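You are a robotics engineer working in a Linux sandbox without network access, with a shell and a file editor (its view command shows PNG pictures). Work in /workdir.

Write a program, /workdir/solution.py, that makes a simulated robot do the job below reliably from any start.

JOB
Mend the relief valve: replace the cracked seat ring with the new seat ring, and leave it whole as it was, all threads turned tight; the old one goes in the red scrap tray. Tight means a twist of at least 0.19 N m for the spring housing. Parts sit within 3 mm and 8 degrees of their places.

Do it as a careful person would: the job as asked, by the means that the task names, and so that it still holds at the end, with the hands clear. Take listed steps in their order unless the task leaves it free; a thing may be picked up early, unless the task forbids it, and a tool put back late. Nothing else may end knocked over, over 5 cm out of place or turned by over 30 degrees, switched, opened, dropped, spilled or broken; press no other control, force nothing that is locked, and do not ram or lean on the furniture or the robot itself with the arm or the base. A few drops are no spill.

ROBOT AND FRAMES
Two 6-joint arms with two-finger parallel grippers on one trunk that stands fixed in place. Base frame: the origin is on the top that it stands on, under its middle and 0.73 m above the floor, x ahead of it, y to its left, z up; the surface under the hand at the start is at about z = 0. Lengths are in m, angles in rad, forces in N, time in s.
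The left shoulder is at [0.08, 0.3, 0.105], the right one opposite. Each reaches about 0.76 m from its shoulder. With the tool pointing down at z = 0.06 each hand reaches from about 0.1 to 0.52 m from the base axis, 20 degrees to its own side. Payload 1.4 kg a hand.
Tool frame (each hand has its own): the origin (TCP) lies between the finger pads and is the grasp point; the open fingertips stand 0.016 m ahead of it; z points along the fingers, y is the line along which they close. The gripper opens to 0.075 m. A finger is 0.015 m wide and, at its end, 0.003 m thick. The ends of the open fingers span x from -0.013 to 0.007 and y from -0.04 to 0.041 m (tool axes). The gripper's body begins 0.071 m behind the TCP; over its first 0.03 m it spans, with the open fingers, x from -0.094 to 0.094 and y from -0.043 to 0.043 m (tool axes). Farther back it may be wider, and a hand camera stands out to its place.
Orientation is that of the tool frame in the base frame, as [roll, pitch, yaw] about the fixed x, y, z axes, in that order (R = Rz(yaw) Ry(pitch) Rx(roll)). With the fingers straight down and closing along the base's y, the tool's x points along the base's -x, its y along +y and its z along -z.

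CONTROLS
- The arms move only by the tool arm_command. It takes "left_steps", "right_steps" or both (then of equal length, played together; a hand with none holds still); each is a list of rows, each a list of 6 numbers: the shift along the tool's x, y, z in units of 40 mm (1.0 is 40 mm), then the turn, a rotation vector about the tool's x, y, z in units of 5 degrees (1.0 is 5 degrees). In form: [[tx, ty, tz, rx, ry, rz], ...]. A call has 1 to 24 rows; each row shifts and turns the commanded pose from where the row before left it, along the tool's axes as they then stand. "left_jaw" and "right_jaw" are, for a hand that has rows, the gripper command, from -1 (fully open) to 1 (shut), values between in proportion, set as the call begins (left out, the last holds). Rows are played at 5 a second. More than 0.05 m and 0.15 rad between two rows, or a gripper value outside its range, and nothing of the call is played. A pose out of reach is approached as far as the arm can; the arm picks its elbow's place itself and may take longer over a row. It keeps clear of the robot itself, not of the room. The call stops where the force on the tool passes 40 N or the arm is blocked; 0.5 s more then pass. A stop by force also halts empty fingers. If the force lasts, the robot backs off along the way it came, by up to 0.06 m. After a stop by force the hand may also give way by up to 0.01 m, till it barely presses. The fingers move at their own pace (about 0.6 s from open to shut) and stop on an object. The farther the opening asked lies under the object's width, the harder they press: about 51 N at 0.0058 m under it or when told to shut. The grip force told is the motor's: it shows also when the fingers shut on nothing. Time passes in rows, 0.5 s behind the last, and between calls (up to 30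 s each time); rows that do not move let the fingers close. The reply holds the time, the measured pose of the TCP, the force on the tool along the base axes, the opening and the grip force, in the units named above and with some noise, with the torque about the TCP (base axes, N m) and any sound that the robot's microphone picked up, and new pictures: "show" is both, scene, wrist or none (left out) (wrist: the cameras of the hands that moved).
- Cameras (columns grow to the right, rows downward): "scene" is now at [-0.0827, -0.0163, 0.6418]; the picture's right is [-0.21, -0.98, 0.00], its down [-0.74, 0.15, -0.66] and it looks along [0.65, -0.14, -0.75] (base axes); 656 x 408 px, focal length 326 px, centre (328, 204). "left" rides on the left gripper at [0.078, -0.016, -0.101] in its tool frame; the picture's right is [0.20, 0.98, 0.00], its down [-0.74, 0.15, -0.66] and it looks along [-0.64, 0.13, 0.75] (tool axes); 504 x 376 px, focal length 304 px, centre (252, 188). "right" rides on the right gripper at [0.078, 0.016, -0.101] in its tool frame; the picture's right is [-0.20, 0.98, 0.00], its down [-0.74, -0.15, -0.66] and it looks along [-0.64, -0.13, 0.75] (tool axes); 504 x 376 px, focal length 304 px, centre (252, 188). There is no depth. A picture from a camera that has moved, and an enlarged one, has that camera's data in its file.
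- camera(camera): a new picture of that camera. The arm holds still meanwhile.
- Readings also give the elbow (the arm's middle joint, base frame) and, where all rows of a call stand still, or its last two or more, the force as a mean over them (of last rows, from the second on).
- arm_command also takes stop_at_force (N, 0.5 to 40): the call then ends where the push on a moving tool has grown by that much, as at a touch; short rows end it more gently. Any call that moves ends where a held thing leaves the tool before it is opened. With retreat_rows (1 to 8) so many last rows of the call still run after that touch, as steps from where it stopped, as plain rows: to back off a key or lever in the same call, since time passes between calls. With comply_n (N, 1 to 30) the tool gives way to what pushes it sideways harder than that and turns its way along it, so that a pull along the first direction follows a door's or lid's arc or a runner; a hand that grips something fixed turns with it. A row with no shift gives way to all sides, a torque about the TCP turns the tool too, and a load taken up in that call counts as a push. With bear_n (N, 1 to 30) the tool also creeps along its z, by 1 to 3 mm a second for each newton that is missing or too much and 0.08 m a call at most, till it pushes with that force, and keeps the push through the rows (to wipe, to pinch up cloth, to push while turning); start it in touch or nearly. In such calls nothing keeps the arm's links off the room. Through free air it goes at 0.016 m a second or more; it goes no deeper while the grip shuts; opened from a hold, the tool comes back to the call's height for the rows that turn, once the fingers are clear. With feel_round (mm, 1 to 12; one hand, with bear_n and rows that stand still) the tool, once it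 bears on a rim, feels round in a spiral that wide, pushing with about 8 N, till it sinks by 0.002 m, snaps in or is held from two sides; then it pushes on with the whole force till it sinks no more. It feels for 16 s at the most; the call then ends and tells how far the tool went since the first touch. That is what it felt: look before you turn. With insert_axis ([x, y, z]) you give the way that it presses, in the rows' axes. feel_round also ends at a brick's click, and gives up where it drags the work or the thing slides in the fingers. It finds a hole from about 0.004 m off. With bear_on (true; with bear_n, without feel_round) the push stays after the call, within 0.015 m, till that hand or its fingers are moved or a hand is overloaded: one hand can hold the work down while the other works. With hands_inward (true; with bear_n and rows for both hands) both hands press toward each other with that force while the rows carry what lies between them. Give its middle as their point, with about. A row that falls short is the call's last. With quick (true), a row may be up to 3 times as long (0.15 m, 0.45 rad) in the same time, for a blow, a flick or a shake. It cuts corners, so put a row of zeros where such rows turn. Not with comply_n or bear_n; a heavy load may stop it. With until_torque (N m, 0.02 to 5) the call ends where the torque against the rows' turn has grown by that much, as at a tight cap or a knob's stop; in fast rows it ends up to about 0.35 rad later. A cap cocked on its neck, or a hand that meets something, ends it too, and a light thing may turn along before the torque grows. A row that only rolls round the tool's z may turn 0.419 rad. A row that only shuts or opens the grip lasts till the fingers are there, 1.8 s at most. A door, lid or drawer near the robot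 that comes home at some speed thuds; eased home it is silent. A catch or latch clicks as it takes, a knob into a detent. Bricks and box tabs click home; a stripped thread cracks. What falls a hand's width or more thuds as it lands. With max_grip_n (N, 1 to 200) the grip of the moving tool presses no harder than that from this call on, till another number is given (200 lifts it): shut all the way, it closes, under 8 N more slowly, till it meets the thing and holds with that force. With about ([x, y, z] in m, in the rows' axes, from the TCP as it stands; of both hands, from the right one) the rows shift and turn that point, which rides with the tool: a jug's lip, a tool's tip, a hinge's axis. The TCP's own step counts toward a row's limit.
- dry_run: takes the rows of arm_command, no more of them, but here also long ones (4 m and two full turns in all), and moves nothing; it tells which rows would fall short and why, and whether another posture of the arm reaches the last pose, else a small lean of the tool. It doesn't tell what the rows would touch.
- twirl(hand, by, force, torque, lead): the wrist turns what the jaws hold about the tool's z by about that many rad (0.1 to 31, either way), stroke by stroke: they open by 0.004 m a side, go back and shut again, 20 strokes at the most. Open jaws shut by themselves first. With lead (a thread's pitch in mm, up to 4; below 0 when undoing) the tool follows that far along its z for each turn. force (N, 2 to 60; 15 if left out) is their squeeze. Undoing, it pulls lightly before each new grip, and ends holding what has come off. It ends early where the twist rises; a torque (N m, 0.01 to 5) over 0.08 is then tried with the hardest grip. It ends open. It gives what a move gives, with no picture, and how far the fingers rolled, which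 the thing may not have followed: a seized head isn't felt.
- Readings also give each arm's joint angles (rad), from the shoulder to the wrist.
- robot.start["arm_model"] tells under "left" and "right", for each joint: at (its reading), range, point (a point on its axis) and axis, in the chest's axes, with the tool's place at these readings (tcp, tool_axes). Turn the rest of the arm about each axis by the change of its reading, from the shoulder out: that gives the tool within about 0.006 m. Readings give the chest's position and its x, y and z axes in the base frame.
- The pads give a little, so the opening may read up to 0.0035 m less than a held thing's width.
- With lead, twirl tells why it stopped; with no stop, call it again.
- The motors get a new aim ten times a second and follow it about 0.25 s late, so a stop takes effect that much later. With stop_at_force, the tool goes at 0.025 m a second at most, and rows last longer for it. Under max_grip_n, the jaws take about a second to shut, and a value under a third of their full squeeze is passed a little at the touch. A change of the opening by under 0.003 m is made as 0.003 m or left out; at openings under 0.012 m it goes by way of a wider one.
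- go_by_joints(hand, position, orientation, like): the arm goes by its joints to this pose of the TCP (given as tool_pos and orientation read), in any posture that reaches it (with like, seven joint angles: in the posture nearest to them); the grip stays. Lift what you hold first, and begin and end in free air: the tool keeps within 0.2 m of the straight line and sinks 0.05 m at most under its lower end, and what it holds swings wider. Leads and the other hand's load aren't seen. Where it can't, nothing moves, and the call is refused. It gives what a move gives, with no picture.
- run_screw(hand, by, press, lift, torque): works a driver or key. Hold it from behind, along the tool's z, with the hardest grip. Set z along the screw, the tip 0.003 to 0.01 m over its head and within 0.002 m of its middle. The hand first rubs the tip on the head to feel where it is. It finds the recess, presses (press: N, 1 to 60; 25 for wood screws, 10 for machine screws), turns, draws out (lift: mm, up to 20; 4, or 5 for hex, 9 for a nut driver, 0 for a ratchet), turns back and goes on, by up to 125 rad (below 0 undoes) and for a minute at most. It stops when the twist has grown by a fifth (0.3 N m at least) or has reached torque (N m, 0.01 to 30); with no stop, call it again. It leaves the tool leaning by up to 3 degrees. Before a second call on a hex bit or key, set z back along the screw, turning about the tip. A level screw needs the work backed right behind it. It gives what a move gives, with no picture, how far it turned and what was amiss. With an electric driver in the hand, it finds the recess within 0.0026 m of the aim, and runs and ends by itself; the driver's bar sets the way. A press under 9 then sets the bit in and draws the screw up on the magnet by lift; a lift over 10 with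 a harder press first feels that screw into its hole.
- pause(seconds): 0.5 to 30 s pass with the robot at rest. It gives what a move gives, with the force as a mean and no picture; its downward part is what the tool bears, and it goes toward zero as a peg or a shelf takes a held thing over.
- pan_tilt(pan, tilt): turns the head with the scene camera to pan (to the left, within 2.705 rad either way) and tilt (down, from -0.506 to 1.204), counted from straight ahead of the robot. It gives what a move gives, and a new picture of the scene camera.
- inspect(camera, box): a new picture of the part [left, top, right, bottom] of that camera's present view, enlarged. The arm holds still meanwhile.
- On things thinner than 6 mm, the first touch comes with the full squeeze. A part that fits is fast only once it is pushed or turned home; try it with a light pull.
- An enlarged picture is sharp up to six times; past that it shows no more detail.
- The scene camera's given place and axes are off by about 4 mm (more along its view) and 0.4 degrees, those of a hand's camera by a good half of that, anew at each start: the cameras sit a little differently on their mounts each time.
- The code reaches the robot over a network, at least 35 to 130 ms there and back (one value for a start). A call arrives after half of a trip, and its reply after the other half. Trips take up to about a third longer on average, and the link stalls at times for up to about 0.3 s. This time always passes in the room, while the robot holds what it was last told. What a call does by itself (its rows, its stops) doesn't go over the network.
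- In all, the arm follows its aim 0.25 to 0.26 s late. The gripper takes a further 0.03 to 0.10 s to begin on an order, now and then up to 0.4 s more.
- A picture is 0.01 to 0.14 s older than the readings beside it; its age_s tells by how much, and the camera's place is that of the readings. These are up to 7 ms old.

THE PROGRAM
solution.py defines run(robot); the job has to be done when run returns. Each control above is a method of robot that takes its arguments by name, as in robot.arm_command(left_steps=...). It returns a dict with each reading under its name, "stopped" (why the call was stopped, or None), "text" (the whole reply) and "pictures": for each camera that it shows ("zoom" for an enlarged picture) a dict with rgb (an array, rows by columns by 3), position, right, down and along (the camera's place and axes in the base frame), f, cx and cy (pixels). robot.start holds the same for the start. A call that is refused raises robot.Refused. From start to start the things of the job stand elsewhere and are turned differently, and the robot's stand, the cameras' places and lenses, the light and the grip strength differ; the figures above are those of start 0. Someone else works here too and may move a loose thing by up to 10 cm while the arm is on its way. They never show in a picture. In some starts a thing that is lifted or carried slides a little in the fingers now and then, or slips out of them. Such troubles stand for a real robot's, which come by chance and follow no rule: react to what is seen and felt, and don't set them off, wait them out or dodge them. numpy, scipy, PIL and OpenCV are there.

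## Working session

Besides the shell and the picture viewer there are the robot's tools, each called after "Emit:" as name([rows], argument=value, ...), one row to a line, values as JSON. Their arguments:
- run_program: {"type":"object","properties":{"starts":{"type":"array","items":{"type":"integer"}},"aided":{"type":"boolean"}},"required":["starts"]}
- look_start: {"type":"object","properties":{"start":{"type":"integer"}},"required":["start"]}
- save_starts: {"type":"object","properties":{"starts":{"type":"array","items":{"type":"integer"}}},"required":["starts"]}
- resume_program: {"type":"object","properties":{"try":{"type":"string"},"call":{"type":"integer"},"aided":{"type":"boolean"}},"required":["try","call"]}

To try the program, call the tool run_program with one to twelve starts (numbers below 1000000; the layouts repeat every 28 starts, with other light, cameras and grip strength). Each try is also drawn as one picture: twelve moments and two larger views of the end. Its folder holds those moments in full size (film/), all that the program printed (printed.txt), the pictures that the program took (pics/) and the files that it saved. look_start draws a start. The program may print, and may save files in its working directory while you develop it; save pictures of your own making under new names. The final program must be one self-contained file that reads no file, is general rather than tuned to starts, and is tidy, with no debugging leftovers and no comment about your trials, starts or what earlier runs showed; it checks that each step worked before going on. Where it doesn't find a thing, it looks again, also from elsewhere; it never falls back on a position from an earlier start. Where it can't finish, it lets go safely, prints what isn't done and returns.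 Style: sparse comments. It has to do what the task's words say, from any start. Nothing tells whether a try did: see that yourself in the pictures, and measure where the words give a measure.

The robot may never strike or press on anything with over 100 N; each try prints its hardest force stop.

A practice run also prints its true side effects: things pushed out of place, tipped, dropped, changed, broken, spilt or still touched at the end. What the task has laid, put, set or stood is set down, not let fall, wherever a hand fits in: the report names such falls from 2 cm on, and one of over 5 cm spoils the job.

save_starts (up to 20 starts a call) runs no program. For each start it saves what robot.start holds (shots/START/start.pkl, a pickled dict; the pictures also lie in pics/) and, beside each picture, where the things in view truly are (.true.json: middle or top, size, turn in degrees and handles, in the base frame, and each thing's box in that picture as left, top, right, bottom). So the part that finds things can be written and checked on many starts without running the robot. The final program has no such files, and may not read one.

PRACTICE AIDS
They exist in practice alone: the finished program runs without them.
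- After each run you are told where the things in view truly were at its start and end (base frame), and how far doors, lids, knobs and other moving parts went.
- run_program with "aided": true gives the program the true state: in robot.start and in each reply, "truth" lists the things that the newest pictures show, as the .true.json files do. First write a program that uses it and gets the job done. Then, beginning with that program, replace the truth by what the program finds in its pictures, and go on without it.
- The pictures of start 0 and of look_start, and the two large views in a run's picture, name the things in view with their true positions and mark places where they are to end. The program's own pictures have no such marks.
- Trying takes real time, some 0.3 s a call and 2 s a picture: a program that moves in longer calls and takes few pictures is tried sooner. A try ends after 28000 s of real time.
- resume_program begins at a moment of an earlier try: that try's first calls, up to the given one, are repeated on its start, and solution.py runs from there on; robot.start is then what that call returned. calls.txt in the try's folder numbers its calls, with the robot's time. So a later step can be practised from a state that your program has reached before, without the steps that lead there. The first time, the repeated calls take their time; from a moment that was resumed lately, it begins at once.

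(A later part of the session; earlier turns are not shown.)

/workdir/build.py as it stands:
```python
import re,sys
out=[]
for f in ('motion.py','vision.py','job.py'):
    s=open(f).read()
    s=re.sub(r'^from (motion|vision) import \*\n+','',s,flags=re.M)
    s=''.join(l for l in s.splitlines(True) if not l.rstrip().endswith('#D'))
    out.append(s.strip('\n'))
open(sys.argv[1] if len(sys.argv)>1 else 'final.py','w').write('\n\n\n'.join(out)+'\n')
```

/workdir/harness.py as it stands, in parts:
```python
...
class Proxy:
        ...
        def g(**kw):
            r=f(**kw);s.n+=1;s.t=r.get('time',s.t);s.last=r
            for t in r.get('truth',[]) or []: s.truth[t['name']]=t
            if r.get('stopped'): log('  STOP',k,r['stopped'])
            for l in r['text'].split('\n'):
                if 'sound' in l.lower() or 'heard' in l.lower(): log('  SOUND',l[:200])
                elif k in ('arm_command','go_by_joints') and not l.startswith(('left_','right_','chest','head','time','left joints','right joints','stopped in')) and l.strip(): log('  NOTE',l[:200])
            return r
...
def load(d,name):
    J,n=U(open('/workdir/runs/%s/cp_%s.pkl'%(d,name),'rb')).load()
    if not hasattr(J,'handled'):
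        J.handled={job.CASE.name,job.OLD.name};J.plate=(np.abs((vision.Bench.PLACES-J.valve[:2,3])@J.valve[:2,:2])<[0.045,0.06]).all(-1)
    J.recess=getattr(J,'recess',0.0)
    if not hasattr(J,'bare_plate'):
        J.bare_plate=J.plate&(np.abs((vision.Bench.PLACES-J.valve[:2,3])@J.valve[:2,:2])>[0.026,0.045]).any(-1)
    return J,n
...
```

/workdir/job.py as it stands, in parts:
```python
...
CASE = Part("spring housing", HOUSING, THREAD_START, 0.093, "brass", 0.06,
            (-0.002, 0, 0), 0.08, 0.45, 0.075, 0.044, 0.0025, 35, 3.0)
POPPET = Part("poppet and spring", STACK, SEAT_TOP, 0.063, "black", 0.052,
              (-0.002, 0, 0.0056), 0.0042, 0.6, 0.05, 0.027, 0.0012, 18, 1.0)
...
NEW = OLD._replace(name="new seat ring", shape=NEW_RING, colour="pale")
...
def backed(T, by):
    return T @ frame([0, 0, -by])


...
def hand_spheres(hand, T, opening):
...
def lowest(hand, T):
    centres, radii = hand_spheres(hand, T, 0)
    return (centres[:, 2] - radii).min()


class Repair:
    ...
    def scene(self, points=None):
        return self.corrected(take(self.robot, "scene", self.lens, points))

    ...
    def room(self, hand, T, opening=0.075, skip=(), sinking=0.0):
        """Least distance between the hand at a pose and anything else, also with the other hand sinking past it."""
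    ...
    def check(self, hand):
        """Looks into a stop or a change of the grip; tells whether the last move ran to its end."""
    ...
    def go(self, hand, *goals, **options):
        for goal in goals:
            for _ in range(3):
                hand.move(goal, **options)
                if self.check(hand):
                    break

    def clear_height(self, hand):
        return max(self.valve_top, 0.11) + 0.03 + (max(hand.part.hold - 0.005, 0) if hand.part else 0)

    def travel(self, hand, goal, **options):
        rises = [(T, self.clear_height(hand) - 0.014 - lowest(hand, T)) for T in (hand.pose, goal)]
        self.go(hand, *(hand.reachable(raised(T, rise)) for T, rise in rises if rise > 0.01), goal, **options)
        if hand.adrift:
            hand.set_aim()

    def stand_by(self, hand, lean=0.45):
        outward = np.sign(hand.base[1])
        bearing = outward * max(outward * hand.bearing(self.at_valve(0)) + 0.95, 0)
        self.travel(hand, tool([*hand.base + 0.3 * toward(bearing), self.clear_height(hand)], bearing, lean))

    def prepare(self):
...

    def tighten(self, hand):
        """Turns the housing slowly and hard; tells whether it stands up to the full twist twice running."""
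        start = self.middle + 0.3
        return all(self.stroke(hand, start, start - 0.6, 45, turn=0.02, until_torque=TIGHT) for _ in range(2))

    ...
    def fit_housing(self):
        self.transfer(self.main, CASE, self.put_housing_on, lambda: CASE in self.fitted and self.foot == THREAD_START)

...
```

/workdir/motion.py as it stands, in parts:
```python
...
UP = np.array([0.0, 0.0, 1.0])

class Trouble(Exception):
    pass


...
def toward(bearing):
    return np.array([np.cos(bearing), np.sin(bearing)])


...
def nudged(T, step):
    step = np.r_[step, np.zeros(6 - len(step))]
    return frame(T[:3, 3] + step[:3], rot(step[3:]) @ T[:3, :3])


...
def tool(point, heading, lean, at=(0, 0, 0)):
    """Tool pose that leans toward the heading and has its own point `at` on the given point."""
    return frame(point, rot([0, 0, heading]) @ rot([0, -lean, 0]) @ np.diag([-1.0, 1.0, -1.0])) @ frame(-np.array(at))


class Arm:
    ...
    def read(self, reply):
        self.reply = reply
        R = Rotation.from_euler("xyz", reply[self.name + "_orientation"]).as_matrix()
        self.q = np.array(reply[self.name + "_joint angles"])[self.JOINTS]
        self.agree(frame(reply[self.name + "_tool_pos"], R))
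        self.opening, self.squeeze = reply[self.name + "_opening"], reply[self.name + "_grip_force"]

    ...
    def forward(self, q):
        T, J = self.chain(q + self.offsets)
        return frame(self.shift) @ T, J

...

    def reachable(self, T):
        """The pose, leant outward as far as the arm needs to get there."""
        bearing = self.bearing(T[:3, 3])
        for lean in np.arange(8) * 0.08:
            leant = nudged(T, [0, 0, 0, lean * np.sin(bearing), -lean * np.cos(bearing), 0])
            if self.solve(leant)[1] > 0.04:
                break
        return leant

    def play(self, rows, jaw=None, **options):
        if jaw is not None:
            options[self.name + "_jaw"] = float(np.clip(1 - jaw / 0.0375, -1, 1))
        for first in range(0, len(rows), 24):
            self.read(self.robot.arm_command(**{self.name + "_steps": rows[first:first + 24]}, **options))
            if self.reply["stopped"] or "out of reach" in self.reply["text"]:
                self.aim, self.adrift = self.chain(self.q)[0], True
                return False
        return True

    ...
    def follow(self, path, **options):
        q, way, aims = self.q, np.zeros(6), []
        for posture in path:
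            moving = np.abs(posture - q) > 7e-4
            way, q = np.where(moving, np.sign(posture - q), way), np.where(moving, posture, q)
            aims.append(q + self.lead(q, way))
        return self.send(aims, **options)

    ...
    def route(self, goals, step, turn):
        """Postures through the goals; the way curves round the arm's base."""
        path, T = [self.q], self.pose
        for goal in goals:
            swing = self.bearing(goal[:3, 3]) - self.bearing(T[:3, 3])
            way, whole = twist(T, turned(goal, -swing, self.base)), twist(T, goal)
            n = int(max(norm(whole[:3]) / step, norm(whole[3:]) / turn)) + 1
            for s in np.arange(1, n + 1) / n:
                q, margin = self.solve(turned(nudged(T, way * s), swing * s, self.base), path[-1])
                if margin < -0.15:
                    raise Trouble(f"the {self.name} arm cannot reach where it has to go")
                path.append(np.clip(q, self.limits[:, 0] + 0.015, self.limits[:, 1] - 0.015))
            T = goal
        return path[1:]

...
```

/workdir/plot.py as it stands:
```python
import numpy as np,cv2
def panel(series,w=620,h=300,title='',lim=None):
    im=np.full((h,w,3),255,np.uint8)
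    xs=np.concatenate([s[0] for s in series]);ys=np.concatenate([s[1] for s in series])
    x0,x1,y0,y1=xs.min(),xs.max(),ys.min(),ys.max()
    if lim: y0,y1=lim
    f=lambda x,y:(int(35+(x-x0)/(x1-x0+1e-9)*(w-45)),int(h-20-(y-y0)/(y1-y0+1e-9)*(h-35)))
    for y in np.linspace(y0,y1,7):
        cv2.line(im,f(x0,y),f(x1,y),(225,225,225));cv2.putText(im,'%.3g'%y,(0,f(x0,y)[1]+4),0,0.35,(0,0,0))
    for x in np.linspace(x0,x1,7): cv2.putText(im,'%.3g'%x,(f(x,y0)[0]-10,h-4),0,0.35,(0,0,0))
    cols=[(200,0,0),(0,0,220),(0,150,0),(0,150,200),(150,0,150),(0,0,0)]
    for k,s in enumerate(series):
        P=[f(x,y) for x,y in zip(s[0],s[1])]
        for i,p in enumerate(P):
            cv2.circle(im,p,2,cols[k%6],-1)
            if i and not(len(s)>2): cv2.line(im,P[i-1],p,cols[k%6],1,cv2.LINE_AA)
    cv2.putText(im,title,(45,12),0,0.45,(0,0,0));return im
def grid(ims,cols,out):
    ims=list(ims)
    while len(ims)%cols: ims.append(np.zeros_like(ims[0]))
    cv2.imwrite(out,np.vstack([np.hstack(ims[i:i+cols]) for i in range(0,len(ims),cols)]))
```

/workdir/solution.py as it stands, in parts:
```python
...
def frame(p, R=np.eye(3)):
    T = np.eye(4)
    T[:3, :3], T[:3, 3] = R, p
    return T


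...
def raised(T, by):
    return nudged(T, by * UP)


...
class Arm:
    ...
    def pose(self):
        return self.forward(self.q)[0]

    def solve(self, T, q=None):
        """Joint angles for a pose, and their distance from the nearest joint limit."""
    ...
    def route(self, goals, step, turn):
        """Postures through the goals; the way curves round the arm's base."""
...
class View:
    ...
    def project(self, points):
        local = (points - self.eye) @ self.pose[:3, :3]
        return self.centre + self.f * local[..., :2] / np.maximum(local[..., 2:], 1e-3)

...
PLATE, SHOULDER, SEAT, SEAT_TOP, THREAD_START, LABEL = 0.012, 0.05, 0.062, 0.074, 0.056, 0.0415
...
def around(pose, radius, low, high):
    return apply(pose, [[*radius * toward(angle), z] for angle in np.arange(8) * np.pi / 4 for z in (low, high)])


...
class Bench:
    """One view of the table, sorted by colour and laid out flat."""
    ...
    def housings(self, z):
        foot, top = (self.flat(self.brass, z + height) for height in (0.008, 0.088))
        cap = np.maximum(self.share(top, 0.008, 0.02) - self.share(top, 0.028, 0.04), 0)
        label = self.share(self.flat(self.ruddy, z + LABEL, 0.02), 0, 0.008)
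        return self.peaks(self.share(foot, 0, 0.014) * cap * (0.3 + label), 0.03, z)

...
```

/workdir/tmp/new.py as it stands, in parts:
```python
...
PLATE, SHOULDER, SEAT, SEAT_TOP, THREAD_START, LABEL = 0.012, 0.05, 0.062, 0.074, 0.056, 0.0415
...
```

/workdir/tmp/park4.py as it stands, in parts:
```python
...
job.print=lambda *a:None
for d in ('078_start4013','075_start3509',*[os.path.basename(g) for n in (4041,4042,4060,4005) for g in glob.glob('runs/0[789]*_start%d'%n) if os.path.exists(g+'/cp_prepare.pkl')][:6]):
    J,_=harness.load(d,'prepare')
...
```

View /workdir/tmp/m4115.png

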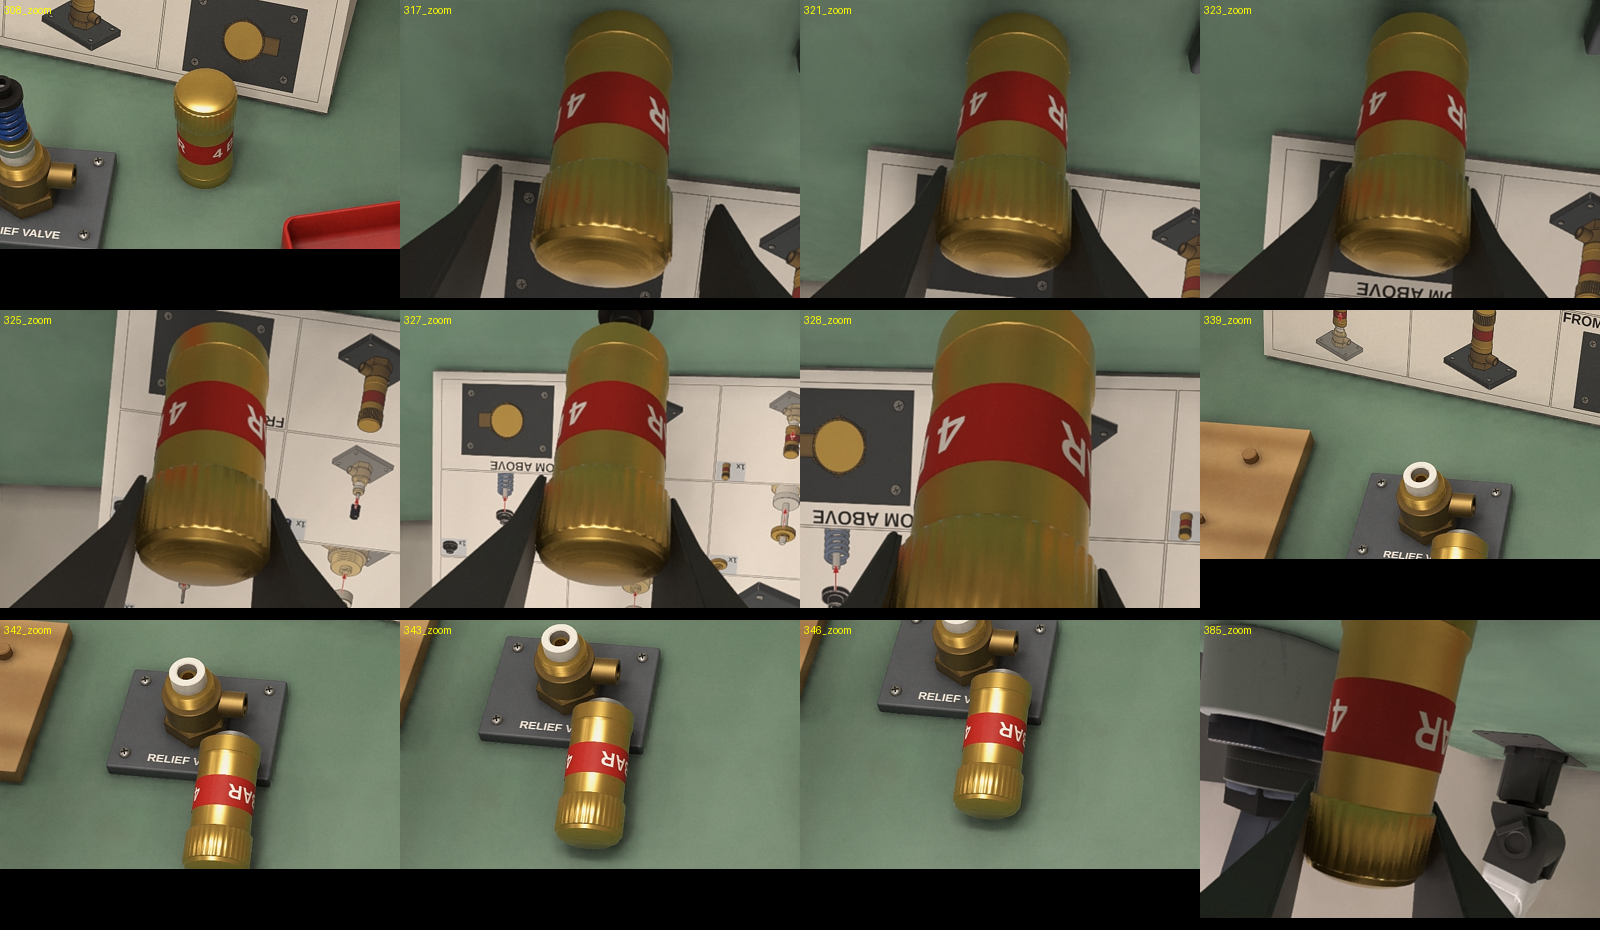

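```bash
cd /workdir && cat inner.py; cat tmp/stack.py; for d in runs/096_*; do echo $d $(cat $d/printed.txt | tr '\n' '|'); done; ls -ld --time-style=full-iso runs/096_* | awk '{print $7,$9}'
```

```text
import sys,glob,json,cv2,numpy as np
from plot import grid
ims=[]
for d in sorted(glob.glob('runs/%s_*'%sys.argv[1])):
    Z=[(f,json.load(open(f))) for f in sorted(glob.glob(d+'/pics/*zoom.json'))]
    pos=np.array([j['position'] for f,j in Z])
    same=[i for i in range(len(Z)-5) if pos[i,2]<0.4 and np.abs(pos[i:i+6]-pos[i]).max()<0.001]
    if not same: continue
    i=same[-1]
    while np.abs(pos[i-1]-pos[i]).max()<0.003: i-=1
    im=cv2.imread(Z[i][0].replace('.json','.png'));im=cv2.resize(im,(420,313));cv2.putText(im,d[5:],(3,14),0,.5,(0,255,255));ims.append(im)
grid(ims,4,'tmp/m.png')
import sys,glob,json,cv2,numpy as np
sys.path.insert(0,'/workdir')
from plot import grid
ims=[]
for d in sorted(glob.glob('runs/%s_*'%sys.argv[1])):
    best=None
    for f in sorted(glob.glob(d+'/pics/*zoom.png')):
        j=json.load(open(f.replace('.png','.json')))
        if j['position'][2]>0.4: continue
        im=cv2.imread(f);b,g,r=im.astype(float).transpose(2,0,1)
        blue=((b>1.6*r+8)&(b>1.25*g)).mean()
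        if blue>0.004 and j['f']<900: best=(f,im)
    im=cv2.resize(best[1],(420,313));cv2.putText(im,d[-4:]+' '+best[0][-12:-9],(3,14),0,.5,(0,255,255));ims.append(im)
grid(ims,4,'tmp/m.png')
runs/096_start4109 The relief valve is mended.|
runs/096_start4110 The relief valve is mended.|
runs/096_start4111 The relief valve is mended.|
runs/096_start4112 The relief valve is mended.|
runs/096_start4113 The relief valve is mended.|
runs/096_start4114 The relief valve is mended.|
runs/096_start4115 the spring housing slipped out of the fingers|Stopped: the left arm cannot reach where it has to go. Not done: put the spring housing back; turn the spring housing tight.|
runs/096_start4125 The relief valve is mended.|
runs/096_start4126 The relief valve is mended.|
runs/096_start4127 The relief valve is mended.|
runs/096_start4153 The relief valve is mended.|
runs/096_start4154 The relief valve is mended.|
03:08:26.069646044 runs/096_start4109
03:07:47.753644428 runs/096_start4110
03:09:00.573647499 runs/096_start4111
03:07:40.253644111 runs/096_start4112
03:09:50.561649607 runs/096_start4113
03:07:46.485644374 runs/096_start4114
03:06:09.861640299 runs/096_start4115
03:08:29.465646187 runs/096_start4125
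03:07:37.721644004 runs/096_start4126
03:07:10.537642858 runs/096_start4127
03:08:07.237645249 runs/096_start4153
03:09:11.037647940 runs/096_start4154
```

```bash
cd /workdir && cat > tmp/wd.py <<'E'
import sys,glob,os,json,numpy as np
sys.path.insert(0,'/workdir')
import harness,job
from job import *
from PIL import Image
np.set_printoptions(precision=3,suppress=True,linewidth=170)
job.print=lambda *a:None
def V(f):
    j=json.load(open(f));j['rgb']=np.array(Image.open(f.replace('.json','.png')).convert('RGB'));return View(j)
d=[os.path.basename(g) for g in glob.glob('runs/0[789]*_start4059') if os.path.exists(g+'/cp_prepare.pkl')][0]
J,_=harness.load(d,'prepare');h=J.main;print(h.name,h.limits.T)
q=None
for k in (352,356,360,362,364,366,368,371,373,375,377,379,381,383,385):
    T=V('runs/096_start4115/pics/%d_zoom.json'%k).pose@inv(h.camera)
    q,m=h.solve(T,q);print(k,T[:3,3],T[:3,2],q,'%.2f'%m)
T=raised(T,-0.008);q,m=h.solve(T,q);h.q=q
def move(*g,step=0.025,turn=0.1,**o):
    print('move to',g[0][:3,3],g[0][:3,2],'margin',h.solve(g[0],h.q)[1]);P=h.route(g,step,turn);h.q=P[-1];print('  q',h.q);return True
h.move=move;J.check=lambda hand:True;h.adrift=False
J.fitted=[NEW,POPPET]
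try:
    J.go(h,backed(h.pose,0.045),step=0.012);J.stand_by(h)
except Trouble as e: print('TROUBLE',e)
E
timeout 60 python tmp/wd.py
cat > tmp/blue.py <<'E'
import sys,glob,json,numpy as np
sys.path.insert(0,'/workdir')
from job import *
from PIL import Image
def V(f):
    j=json.load(open(f));j['rgb']=np.array(Image.open(f.replace('.json','.png')).convert('RGB'));return View(j)
for d in sorted(glob.glob('runs/096_*')+glob.glob('runs/095_*')):
    S=sorted(glob.glob(d+'/pics/*scene.json'))
    vs=[V(f) for f in S];c=Bench(vs[1]).housings(SHOULDER) or Bench(vs[0]).housings(SHOULDER)
    y=-0.02 if abs(c[0][1,3]+0.02)<abs(c[0][1,3]-0.18) else 0.18
    out=[]
    for f,v in zip(S,vs):
        p=v.project(around(frame([0.33,y,SEAT_TOP]),0.025,0,POPPET.height));a,b=np.maximum(p.min(0).astype(int),0),p.max(0).astype(int)
        out.append('%s:%.3f'%(f[-14:-11],Bench(v).blue[a[1]:b[1],a[0]:b[0]].mean()))
    print(d[-4:],' '.join(out))
for k in (308,339):print(k,Bench(V('runs/096_start4115/pics/%d_zoom.json'%k)).blue.mean())
E
timeout 60 python tmp/blue.py; sed -n 500,515p solution.py; sed -n 580,603p solution.py
```

```text
left [[-2.583 -1.536  0.035 -1.536  0.035 -2.059]
 [ 3.019  2.059  3.054  1.536  3.107  2.059]]
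352 [0.171 0.141 0.085] [ 0.564 -0.004 -0.826] [ 1.718 -0.368  2.492  1.076  2.138 -1.214] 0.46
356 [0.211 0.138 0.032] [ 0.587 -0.    -0.81 ] [ 1.489 -0.275  2.683  0.637  2.173 -1.48 ] 0.37
360 [0.211 0.138 0.032] [ 0.587 -0.002 -0.81 ] [ 1.489 -0.276  2.683  0.636  2.173 -1.482] 0.37
362 [0.209 0.14  0.044] [ 0.578  0.003 -0.816] [ 1.491 -0.323  2.652  0.722  2.163 -1.486] 0.40
364 [0.212 0.143 0.065] [ 0.45  -0.013 -0.893] [ 1.356 -0.449  2.555  0.874  2.001 -1.627] 0.43
366 [0.201 0.126 0.08 ] [ 0.267 -0.004 -0.964] [ 1.292 -0.363  2.359  1.022  1.807 -1.596] 0.46
368 [0.191 0.109 0.096] [ 0.094 -0.035 -0.995] [ 1.222 -0.294  2.194  1.13   1.625 -1.578] 0.41
371 [0.182 0.096 0.107] [-0.09  -0.084 -0.992] [ 1.136 -0.229  2.07   1.214  1.431 -1.578] 0.32
373 [0.172 0.083 0.115] [-0.259 -0.156 -0.953] [ 1.058 -0.176  1.988  1.269  1.24  -1.574] 0.27
375 [0.163 0.072 0.121] [-0.411 -0.258 -0.874] [ 0.971 -0.141  1.957  1.293  1.041 -1.592] 0.24
377 [0.155 0.061 0.124] [-0.524 -0.369 -0.767] [ 0.899 -0.121  1.969  1.284  0.852 -1.599] 0.25
379 [0.144 0.051 0.125] [-0.611 -0.486 -0.625] [ 0.836 -0.116  2.033  1.238  0.654 -1.593] 0.30
381 [0.135 0.043 0.121] [-0.653 -0.601 -0.461] [ 0.781 -0.125  2.149  1.134  0.456 -1.576] 0.40
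383 [0.135 0.043 0.101] [-0.651 -0.6   -0.465] [ 0.781 -0.106  2.21   1.05   0.461 -1.577] 0.43
385 [0.136 0.044 0.088] [-0.651 -0.601 -0.465] [ 0.777 -0.085  2.245  1.     0.461 -1.578] 0.43
move to [0.165 0.071 0.101] [-0.651 -0.601 -0.465] margin 0.13739523239034956
  q [ 0.608  0.006  2.124  1.334  0.498 -1.922]
move to [0.165 0.071 0.205] [-0.565 -0.787 -0.248] margin -0.532721431964835
TROUBLE the left arm cannot reach where it has to go
    facing = out @ (view.eye - middle) > 0.5 * norm((view.eye - middle)[:2])
    return ((ink - ink[:, facing].mean()) * facing).reshape(15, 2, 180).sum(1)


def take(robot, camera, lens, points=None):
    """A picture, enlarged round the given points."""
    if points is None:
        return View(robot.camera(camera=camera)["pictures"][camera])
    pixels = lens.project(points)
    low, high = np.clip(pixels.min(0), 0, lens.size), np.clip(pixels.max(0), 0, lens.size)
    size = lens.size * max(((high - low) / lens.size).max(), 1 / 6)
    low = np.clip((low + high - size) / 2, 0, lens.size - size)
    high = low + size
    return View(robot.inspect(camera=camera, box=[int(v) for v in (*low, *high)])["pictures"]["zoom"])


class Bench:
    """One view of the table, sorted by colour and laid out flat."""
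    CELL, CORNER = 0.002, np.array([-0.02, -0.62])
    PLACES = np.stack(np.mgrid[:360, :700], -1) * CELL + CORNER

    def __init__(self, view):
        self.view = view
        rgb = cv2.GaussianBlur(view.rgb, (0, 0), 0.8) + 6
        r, g, b = np.log(rgb).transpose(2, 0, 1)
        green = (np.abs(2 * g - r - b - 0.35) < 0.16) & (np.abs(r - b) < 0.35) & (rgb[..., 1] > 60)
        glaring = (rgb.min(-1) > 210) & (rgb.max(-1) > 255)
        mat = np.median(rgb[green], 0) if green.mean() > 0.01 else rgb.mean() * np.array([0.9, 1.1, 0.92])
        tone = np.log(rgb / mat)
        light = tone[..., 1]
        warm, cool = tone[..., 0] - light, tone[..., 2] - light
        self.mat = (np.abs(warm) < 0.075) & (np.abs(cool) < 0.09) & (light > -0.9) & (light < 0.35)
        self.red = (warm > 0.75) & (cool > -0.35)
        self.ruddy = (warm > 0.55) & (cool > -0.45)
        self.brass = (warm > 0.1) & (cool < -0.25)
        self.pale = (warm > 0.09) & (warm < 0.35) & (cool > -0.1) & (light > -0.1) | glaring
        self.blue = cool - warm > 0.45
        self.black = (rgb.max(-1) < 0.5 * rgb.mean()) & ~self.blue
        self.brown = (warm > 0.35) & (warm < 0.8) & (cool > -0.3) & (light < -0.25)

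Traceback (most recent call last):
  File "/workdir/tmp/blue.py", line 10, in <module>
    y=-0.02 if abs(c[0][1,3]+0.02)<abs(c[0][1,3]-0.18) else 0.18
                   ~^^^
TypeError: 'generator' object is not subscriptable
```

```bash
cd /workdir && cp job.py old/job_096.py && cp motion.py old/motion_096.py && python - <<'E'
s=open('motion.py').read()
old=s[s.index('    def reachable(self, T):'):s.index('    def play(self')]
print(old)
new='''    def reachable(self, T):
        """The pose, leant outward, or else downward, as far as the arm needs to get there."""
        bearing = self.bearing(T[:3, 3])
        outward, downward = ([nudged(T, [0, 0, 0, *(lean * axis)]) for lean in np.arange(8) * 0.08]
                             for axis in (np.cross([*toward(bearing), 0], UP), 2 * np.cross(UP, T[:3, 2])))
        return next((leant for leant in outward + downward if self.solve(leant)[1] > 0.04), outward[-1])

'''
open('motion.py','w').write(s.replace(old,new))
E
timeout 60 python tmp/wd.py | tail -8
sed -i 's/c=Bench(vs\[1\]).housings(SHOULDER) or Bench(vs\[0\]).housings(SHOULDER)/c=list(Bench(vs[1]).housings(SHOULDER)) or list(Bench(vs[0]).housings(SHOULDER))/' tmp/blue.py; timeout 100 python tmp/blue.py; sed -n 19,26p solution.py; sed -n 41,45p solution.py
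```

```text
    def reachable(self, T):
        """The pose, leant outward as far as the arm needs to get there."""
        bearing = self.bearing(T[:3, 3])
        for lean in np.arange(8) * 0.08:
            leant = nudged(T, [0, 0, 0, lean * np.sin(bearing), -lean * np.cos(bearing), 0])
            if self.solve(leant)[1] > 0.04:
                break
        return leant


379 [0.144 0.051 0.125] [-0.611 -0.486 -0.625] [ 0.836 -0.116  2.033  1.238  0.654 -1.593] 0.30
381 [0.135 0.043 0.121] [-0.653 -0.601 -0.461] [ 0.781 -0.125  2.149  1.134  0.456 -1.576] 0.40
383 [0.135 0.043 0.101] [-0.651 -0.6   -0.465] [ 0.781 -0.106  2.21   1.05   0.461 -1.577] 0.43
385 [0.136 0.044 0.088] [-0.651 -0.601 -0.465] [ 0.777 -0.085  2.245  1.     0.461 -1.578] 0.43
move to [0.165 0.071 0.101] [-0.651 -0.601 -0.465] margin 0.13739523239034956
  q [ 0.608  0.006  2.124  1.334  0.498 -1.922]
move to [0.165 0.071 0.205] [-0.565 -0.787 -0.248] margin -0.532721431964835
TROUBLE the left arm cannot reach where it has to go
4088 000:0.000 001:0.000 010:0.000 011:0.000 126:0.061 146:0.000 147:0.000 148:0.000 179:0.000 181:0.000 190:0.000 197:0.000 200:0.000 286:0.077 289:0.077
4089 000:0.000 001:0.000 010:0.000 011:0.000 135:0.078 157:0.000 158:0.000 159:0.000 187:0.000 189:0.000 192:0.000 278:0.074 281:0.075
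4090 000:0.000 001:0.000 010:0.000 011:0.000 124:0.072 145:0.000 146:0.000 147:0.000 173:0.000 175:0.000 178:0.000 238:0.077 241:0.077
4091 000:0.000 001:0.000 010:0.000 011:0.000 135:0.086 162:0.000 163:0.000 164:0.000 192:0.000 194:0.000 197:0.000 206:0.000 209:0.000 283:0.087 286:0.087
4092 000:0.000 001:0.000 010:0.000 011:0.000 119:0.080 144:0.000 145:0.000 146:0.000 171:0.000 173:0.000 176:0.000 245:0.079 248:0.081
4093 000:0.000 001:0.000 010:0.000 011:0.000 131:0.078 151:0.000 152:0.000 153:0.000 177:0.000 179:0.000 182:0.000 251:0.076 254:0.073
4094 000:0.000 001:0.000 010:0.000 011:0.000 132:0.076 155:0.000 156:0.000 157:0.000 182:0.000 184:0.000 187:0.000 260:0.074 263:0.073
4095 000:0.000 001:0.000 010:0.000 011:0.000 150:0.076 184:0.000 185:0.000 186:0.000 213:0.000 215:0.000 218:0.000 278:0.077 281:0.077 307:0.079 314:0.079 362:0.076 369:0.077 412:0.077 415:0.079
4096 000:0.000 001:0.000 010:0.000 011:0.000 124:0.073 145:0.000 146:0.000 147:0.000 171:0.000 173:0.000 176:0.000 245:0.078 248:0.077
4097 000:0.000 001:0.000 010:0.000 011:0.000 123:0.074 153:0.067 172:0.000 173:0.000 174:0.000 201:0.000 203:0.000 206:0.000 287:0.076 294:0.078 337:0.078 344:0.078 388:0.076 391:0.076
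4098 000:0.000 001:0.000 010:0.000 011:0.000 125:0.065 146:0.000 147:0.000 148:0.000 172:0.000 174:0.000 177:0.000 269:0.054 272:0.056
4099 000:0.000 001:0.000 010:0.000 011:0.000 120:0.060 142:0.000 143:0.000 144:0.000 173:0.000 175:0.000 178:0.000 268:0.068 271:0.068
4109 000:0.000 001:0.000 010:0.000 011:0.000 127:0.078 148:0.000 149:0.000 150:0.000 174:0.000 176:0.000 179:0.000 249:0.073 252:0.073
4110 000:0.000 001:0.000 010:0.000 011:0.000 121:0.076 142:0.000 143:0.000 144:0.000 173:0.000 175:0.000 178:0.000 236:0.076 239:0.074
4111 000:0.000 001:0.000 010:0.000 011:0.000 125:0.080 146:0.000 147:0.000 148:0.000 173:0.000 175:0.000 178:0.000 237:0.076 240:0.076
4112 000:0.000 001:0.000 010:0.000 011:0.000 124:0.075 144:0.000 145:0.000 146:0.000 170:0.000 172:0.000 175:0.000 243:0.074 246:0.075
4113 000:0.000 001:0.000 010:0.000 011:0.000 142:0.070 168:0.000 169:0.000 170:0.000 194:0.000 196:0.000 199:0.000 305:0.070 308:0.070
4114 000:0.000 001:0.000 010:0.000 011:0.000 128:0.080 151:0.000 152:0.000 153:0.000 177:0.000 179:0.000 182:0.000 261:0.075 264:0.075
4115 000:0.000 001:0.000 010:0.000 011:0.000 135:0.073 162:0.000 183:0.000 184:0.000 185:0.000 212:0.000 214:0.000 217:0.000 307:0.083 310:0.081 341:0.000 348:0.000
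4125 000:0.000 001:0.000 010:0.000 011:0.000 125:0.071 145:0.000 146:0.000 147:0.000 185:0.000 187:0.000 190:0.000 265:0.074 268:0.071
4126 000:0.000 001:0.000 010:0.000 011:0.000 124:0.076 145:0.000 146:0.000 147:0.000 173:0.000 175:0.000 178:0.000 238:0.076 241:0.076
4127 000:0.000 001:0.000 010:0.000 011:0.000 121:0.071 141:0.000 142:0.000 143:0.000 169:0.000 171:0.000 174:0.000 238:0.078 241:0.078
4153 000:0.000 001:0.000 010:0.000 011:0.000 124:0.073 149:0.000 150:0.000 151:0.000 169:0.000 194:0.000 196:0.000 199:0.000 258:0.077 261:0.077
4154 000:0.000 001:0.000 010:0.000 011:0.000 123:0.072 146:0.000 147:0.000 148:0.000 175:0.000 177:0.000 180:0.000 267:0.071 270:0.071
308 0.007102612386417982
339 0.0
def rot(v):
    return cv2.Rodrigues(np.asarray(v, float))[0]


def toward(bearing):
    return np.array([np.cos(bearing), np.sin(bearing)])


def nudged(T, step):
    step = np.r_[step, np.zeros(6 - len(step))]
    return frame(T[:3, 3] + step[:3], rot(step[3:]) @ T[:3, :3])
```

```bash
cd /workdir && cp old/motion_096.py motion.py && python - <<'E'
s=open('motion.py').read()
a='''class Trouble(Exception):
    pass
'''
assert s.count(a)==1
s=s.replace(a,a+'''

class OutOfReach(Trouble):
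    pass
''')
a='raise Trouble(f"the {self.name} arm cannot reach where it has to go")'
assert s.count(a)==1
s=s.replace(a,a.replace('Trouble','OutOfReach'))
open('motion.py','w').write(s)
s=open('job.py').read()
a='''        self.travel(hand, tool([*hand.base + 0.3 * toward(bearing), self.clear_height(hand)], bearing, lean))
'''
assert s.count(a)==1
s=s.replace(a,'''        goal = tool([*hand.base + 0.3 * toward(bearing), self.clear_height(hand)], bearing, lean)
        try:
            self.travel(hand, goal)
        except OutOfReach:
            self.unwind(hand, goal)
            self.travel(hand, goal)

    def unwind(self, hand, goal):
        """Goes toward a pose by turning all joints evenly, with the shoulder keeping the hand high."""
        end = hand.solve(goal)[0]
        path = np.linspace(hand.q, end, int(np.abs(end - hand.q).max() / 0.06) + 2)
        for q in path:
            T, J = hand.forward(q)
            q[1] += max(self.clear_height(hand) - lowest(hand, T), 0) / J[2, 1]
        hand.follow([*np.linspace(hand.q, path[0], 8), *path[1:]])
        self.check(hand)
''')
a='lambda: CASE in self.fitted and self.foot == THREAD_START)'
assert s.count(a)==1
s=s.replace(a,'self.housing_landed)')
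a='    def tighten(self, hand):'
assert s.count(a)==1
s=s.replace(a,'''    def housing_landed(self):
        """Whether the slipped housing sits on its thread; if it fell off, the spring must not have gone with it."""
        if CASE in self.fitted:
            return self.foot == THREAD_START
        if Bench(self.scene(around(self.valve, 0.025, SEAT_TOP, self.valve_top))).blue.mean() < 0.004:
            raise Trouble("the spring has been knocked off the valve and has to be put back first")
        return False

'''+a)
open('job.py','w').write(s)
E
python - <<'E'
s=open('/workdir/tmp/wd.py').read()
s=s.replace("h.move=move;","""def follow(P,**o):
    for q in P:
        T=h.forward(q)[0];c,r=hand_spheres(h,T,0.06)
        g=(np.hypot(np.maximum(norm(c[:,:2]-[0.135,0.044],axis=1)-0.022,0),np.maximum(c[:,2]-0.093,0))-r).min()
        print('   tcp',T[:3,3],'low %.3f housing %.3f room %.3f lim %.2f'%(lowest(h,T),g,J.room(h,T),min((q-h.limits[:,0]).min(),(h.limits[:,1]-q).min())))
    h.q=P[-1];return True
h.follow=follow;h.move=move;""")
s+='''
J.recess=0
class R:
    def __init__(s,f): s.v=V(f)
for f,y in (('096_start4115/pics/310',0.18),('096_start4115/pics/341',0.18),('095_start4095/pics/314',-0.02),('095_start4098/pics/272',None),('095_start4099/pics/271',None)):
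    import cv2
    for y in ([y] if y else (0.18,-0.02)):
        v=V('runs/%s_scene.json'%f);J.valve=frame([0.33,y,0]);J.lens=v
        class Rob:
            def inspect(s,camera,box):
                j=json.load(open('runs/%s_scene.json'%f));im=np.array(Image.open('runs/%s_scene.png'%f).convert('RGB'))
                j['rgb']=cv2.resize(im[box[1]:box[3],box[0]:box[2]],(656,408));print('   blue %.4f'%Bench(View(j)).blue.mean(),end=' ');return {'pictures':{'zoom':j}}
        J.robot=Rob()
        try: print(f,y,J.housing_landed())
        except Trouble as e: print(f,y,e)
'''
open('/workdir/tmp/wd.py','w').write(s)
E
timeout 60 python tmp/wd.py | tail -n +22
```

```text
   tcp [0.165 0.071 0.118] low 0.067 housing 0.023 room 0.028 lim 0.14
   tcp [0.164 0.072 0.134] low 0.083 housing 0.034 room 0.033 lim 0.14
   tcp [0.161 0.074 0.151] low 0.100 housing 0.046 room 0.033 lim 0.14
   tcp [0.157 0.077 0.167] low 0.117 housing 0.060 room 0.038 lim 0.14
   tcp [0.152 0.08  0.183] low 0.133 housing 0.073 room 0.050 lim 0.14
   tcp [0.146 0.085 0.198] low 0.149 housing 0.086 room 0.039 lim 0.14
   tcp [0.139 0.09  0.212] low 0.164 housing 0.100 room 0.026 lim 0.14
   tcp [0.15  0.095 0.21 ] low 0.164 housing 0.099 room 0.031 lim 0.20
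   tcp [0.162 0.1   0.207] low 0.164 housing 0.099 room 0.036 lim 0.22
   tcp [0.174 0.106 0.204] low 0.163 housing 0.100 room 0.041 lim 0.23
   tcp [0.185 0.112 0.201] low 0.163 housing 0.102 room 0.047 lim 0.24
   tcp [0.196 0.119 0.198] low 0.162 housing 0.105 room 0.053 lim 0.25
   tcp [0.207 0.127 0.195] low 0.162 housing 0.109 room 0.056 lim 0.26
   tcp [0.218 0.135 0.191] low 0.162 housing 0.115 room 0.059 lim 0.27
   tcp [0.229 0.143 0.188] low 0.161 housing 0.121 room 0.063 lim 0.28
   tcp [0.239 0.152 0.184] low 0.161 housing 0.128 room 0.060 lim 0.29
   tcp [0.249 0.162 0.18 ] low 0.161 housing 0.136 room 0.046 lim 0.31
   tcp [0.257 0.172 0.178] low 0.162 housing 0.145 room 0.036 lim 0.32
   tcp [0.265 0.182 0.178] low 0.165 housing 0.156 room 0.034 lim 0.33
   tcp [0.272 0.193 0.179] low 0.166 housing 0.166 room 0.033 lim 0.34
   tcp [0.278 0.204 0.179] low 0.166 housing 0.177 room 0.034 lim 0.35
   tcp [0.284 0.216 0.179] low 0.166 housing 0.187 room 0.039 lim 0.36
   tcp [0.29  0.227 0.179] low 0.166 housing 0.198 room 0.049 lim 0.37
   tcp [0.295 0.239 0.179] low 0.167 housing 0.208 room 0.060 lim 0.38
   tcp [0.3   0.251 0.18 ] low 0.167 housing 0.219 room 0.059 lim 0.39
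   tcp [0.304 0.263 0.18 ] low 0.167 housing 0.229 room 0.061 lim 0.40
   tcp [0.308 0.275 0.18 ] low 0.167 housing 0.238 room 0.065 lim 0.41
   tcp [0.312 0.288 0.18 ] low 0.167 housing 0.247 room 0.070 lim 0.42
   tcp [0.315 0.3   0.18 ] low 0.167 housing 0.257 room 0.071 lim 0.43
   tcp [0.317 0.313 0.18 ] low 0.167 housing 0.266 room 0.071 lim 0.44
   tcp [0.319 0.326 0.18 ] low 0.167 housing 0.276 room 0.071 lim 0.45
   tcp [0.321 0.339 0.181] low 0.167 housing 0.287 room 0.071 lim 0.46
   tcp [0.322 0.352 0.181] low 0.167 housing 0.293 room 0.072 lim 0.47
   tcp [0.323 0.365 0.181] low 0.167 housing 0.296 room 0.074 lim 0.48
   tcp [0.323 0.378 0.181] low 0.167 housing 0.298 room 0.076 lim 0.49
   tcp [0.323 0.392 0.181] low 0.167 housing 0.302 room 0.079 lim 0.50
   tcp [0.323 0.405 0.181] low 0.167 housing 0.305 room 0.083 lim 0.51
   tcp [0.322 0.419 0.181] low 0.167 housing 0.310 room 0.087 lim 0.52
   tcp [0.32  0.432 0.181] low 0.167 housing 0.315 room 0.092 lim 0.53
   tcp [0.318 0.446 0.181] low 0.167 housing 0.320 room 0.098 lim 0.54
move to [0.321 0.448 0.167] [ 0.378  0.215 -0.9  ] margin 0.5421713269229249
  q [-0.563 -0.155  1.806  0.994  1.533  0.02 ]
   blue 0.0089 096_start4115/pics/310 0.18 False
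   blue 0.0000 096_start4115/pics/341 0.18 the spring has been knocked off the valve and has to be put back first
   blue 0.0000 095_start4095/pics/314 -0.02 the spring has been knocked off the valve and has to be put back first
   blue 0.0000 095_start4098/pics/272 0.18 the spring has been knocked off the valve and has to be put back first
   blue 0.0060 095_start4098/pics/272 -0.02 False
   blue 0.0000 095_start4099/pics/271 0.18 the spring has been knocked off the valve and has to be put back first
   blue 0.0062 095_start4099/pics/271 -0.02 False
```

```bash
cd /workdir && sed -i 's/\.blue\.mean() < 0\.004:/.blue.mean() < 0.001:/' job.py && sed -i "s/('095_start4095\/pics\/314',-0.02)/('095_start4095\/pics\/314',None)/" tmp/wd.py && timeout 60 python tmp/wd.py | tail -8; python build.py solution.py && python -m py_compile solution.py && cp solution.py old/solution_097.py && diff old/solution_096.py solution.py; awk 'length>120' solution.py | wc -l; python tmp/stack.py 096
```

```text
   blue 0.0089 096_start4115/pics/310 0.18 False
   blue 0.0000 096_start4115/pics/341 0.18 the spring has been knocked off the valve and has to be put back first
   blue 0.0082 095_start4095/pics/314 0.18 False
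   blue 0.0000 095_start4095/pics/314 -0.02 the spring has been knocked off the valve and has to be put back first
   blue 0.0000 095_start4098/pics/272 0.18 the spring has been knocked off the valve and has to be put back first
   blue 0.0060 095_start4098/pics/272 -0.02 False
   blue 0.0000 095_start4099/pics/271 0.18 the spring has been knocked off the valve and has to be put back first
   blue 0.0062 095_start4099/pics/271 -0.02 False
18a19,22
> class OutOfReach(Trouble):
>     pass
> 
> 
193c197
<                     raise Trouble(f"the {self.name} arm cannot reach where it has to go")
---
>                     raise OutOfReach(f"the {self.name} arm cannot reach where it has to go")
978c982,997
<         self.travel(hand, tool([*hand.base + 0.3 * toward(bearing), self.clear_height(hand)], bearing, lean))
---
>         goal = tool([*hand.base + 0.3 * toward(bearing), self.clear_height(hand)], bearing, lean)
>         try:
>             self.travel(hand, goal)
>         except OutOfReach:
>             self.unwind(hand, goal)
>             self.travel(hand, goal)
> 
>     def unwind(self, hand, goal):
>         """Goes toward a pose by turning all joints evenly, with the shoulder keeping the hand high."""
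>         end = hand.solve(goal)[0]
>         path = np.linspace(hand.q, end, int(np.abs(end - hand.q).max() / 0.06) + 2)
>         for q in path:
>             T, J = hand.forward(q)
>             q[1] += max(self.clear_height(hand) - lowest(hand, T), 0) / J[2, 1]
>         hand.follow([*np.linspace(hand.q, path[0], 8), *path[1:]])
>         self.check(hand)
1425a1445,1452
>     def housing_landed(self):
>         """Whether the slipped housing sits on its thread; if it fell off, the spring must not have gone with it."""
>         if CASE in self.fitted:
>             return self.foot == THREAD_START
>         if Bench(self.scene(around(self.valve, 0.025, SEAT_TOP, self.valve_top))).blue.mean() < 0.001:
>             raise Trouble("the spring has been knocked off the valve and has to be put back first")
>         return False
> 
1535c1562
<         self.transfer(self.main, CASE, self.put_housing_on, lambda: CASE in self.fitted and self.foot == THREAD_START)
---
>         self.transfer(self.main, CASE, self.put_housing_on, self.housing_landed)
0
```

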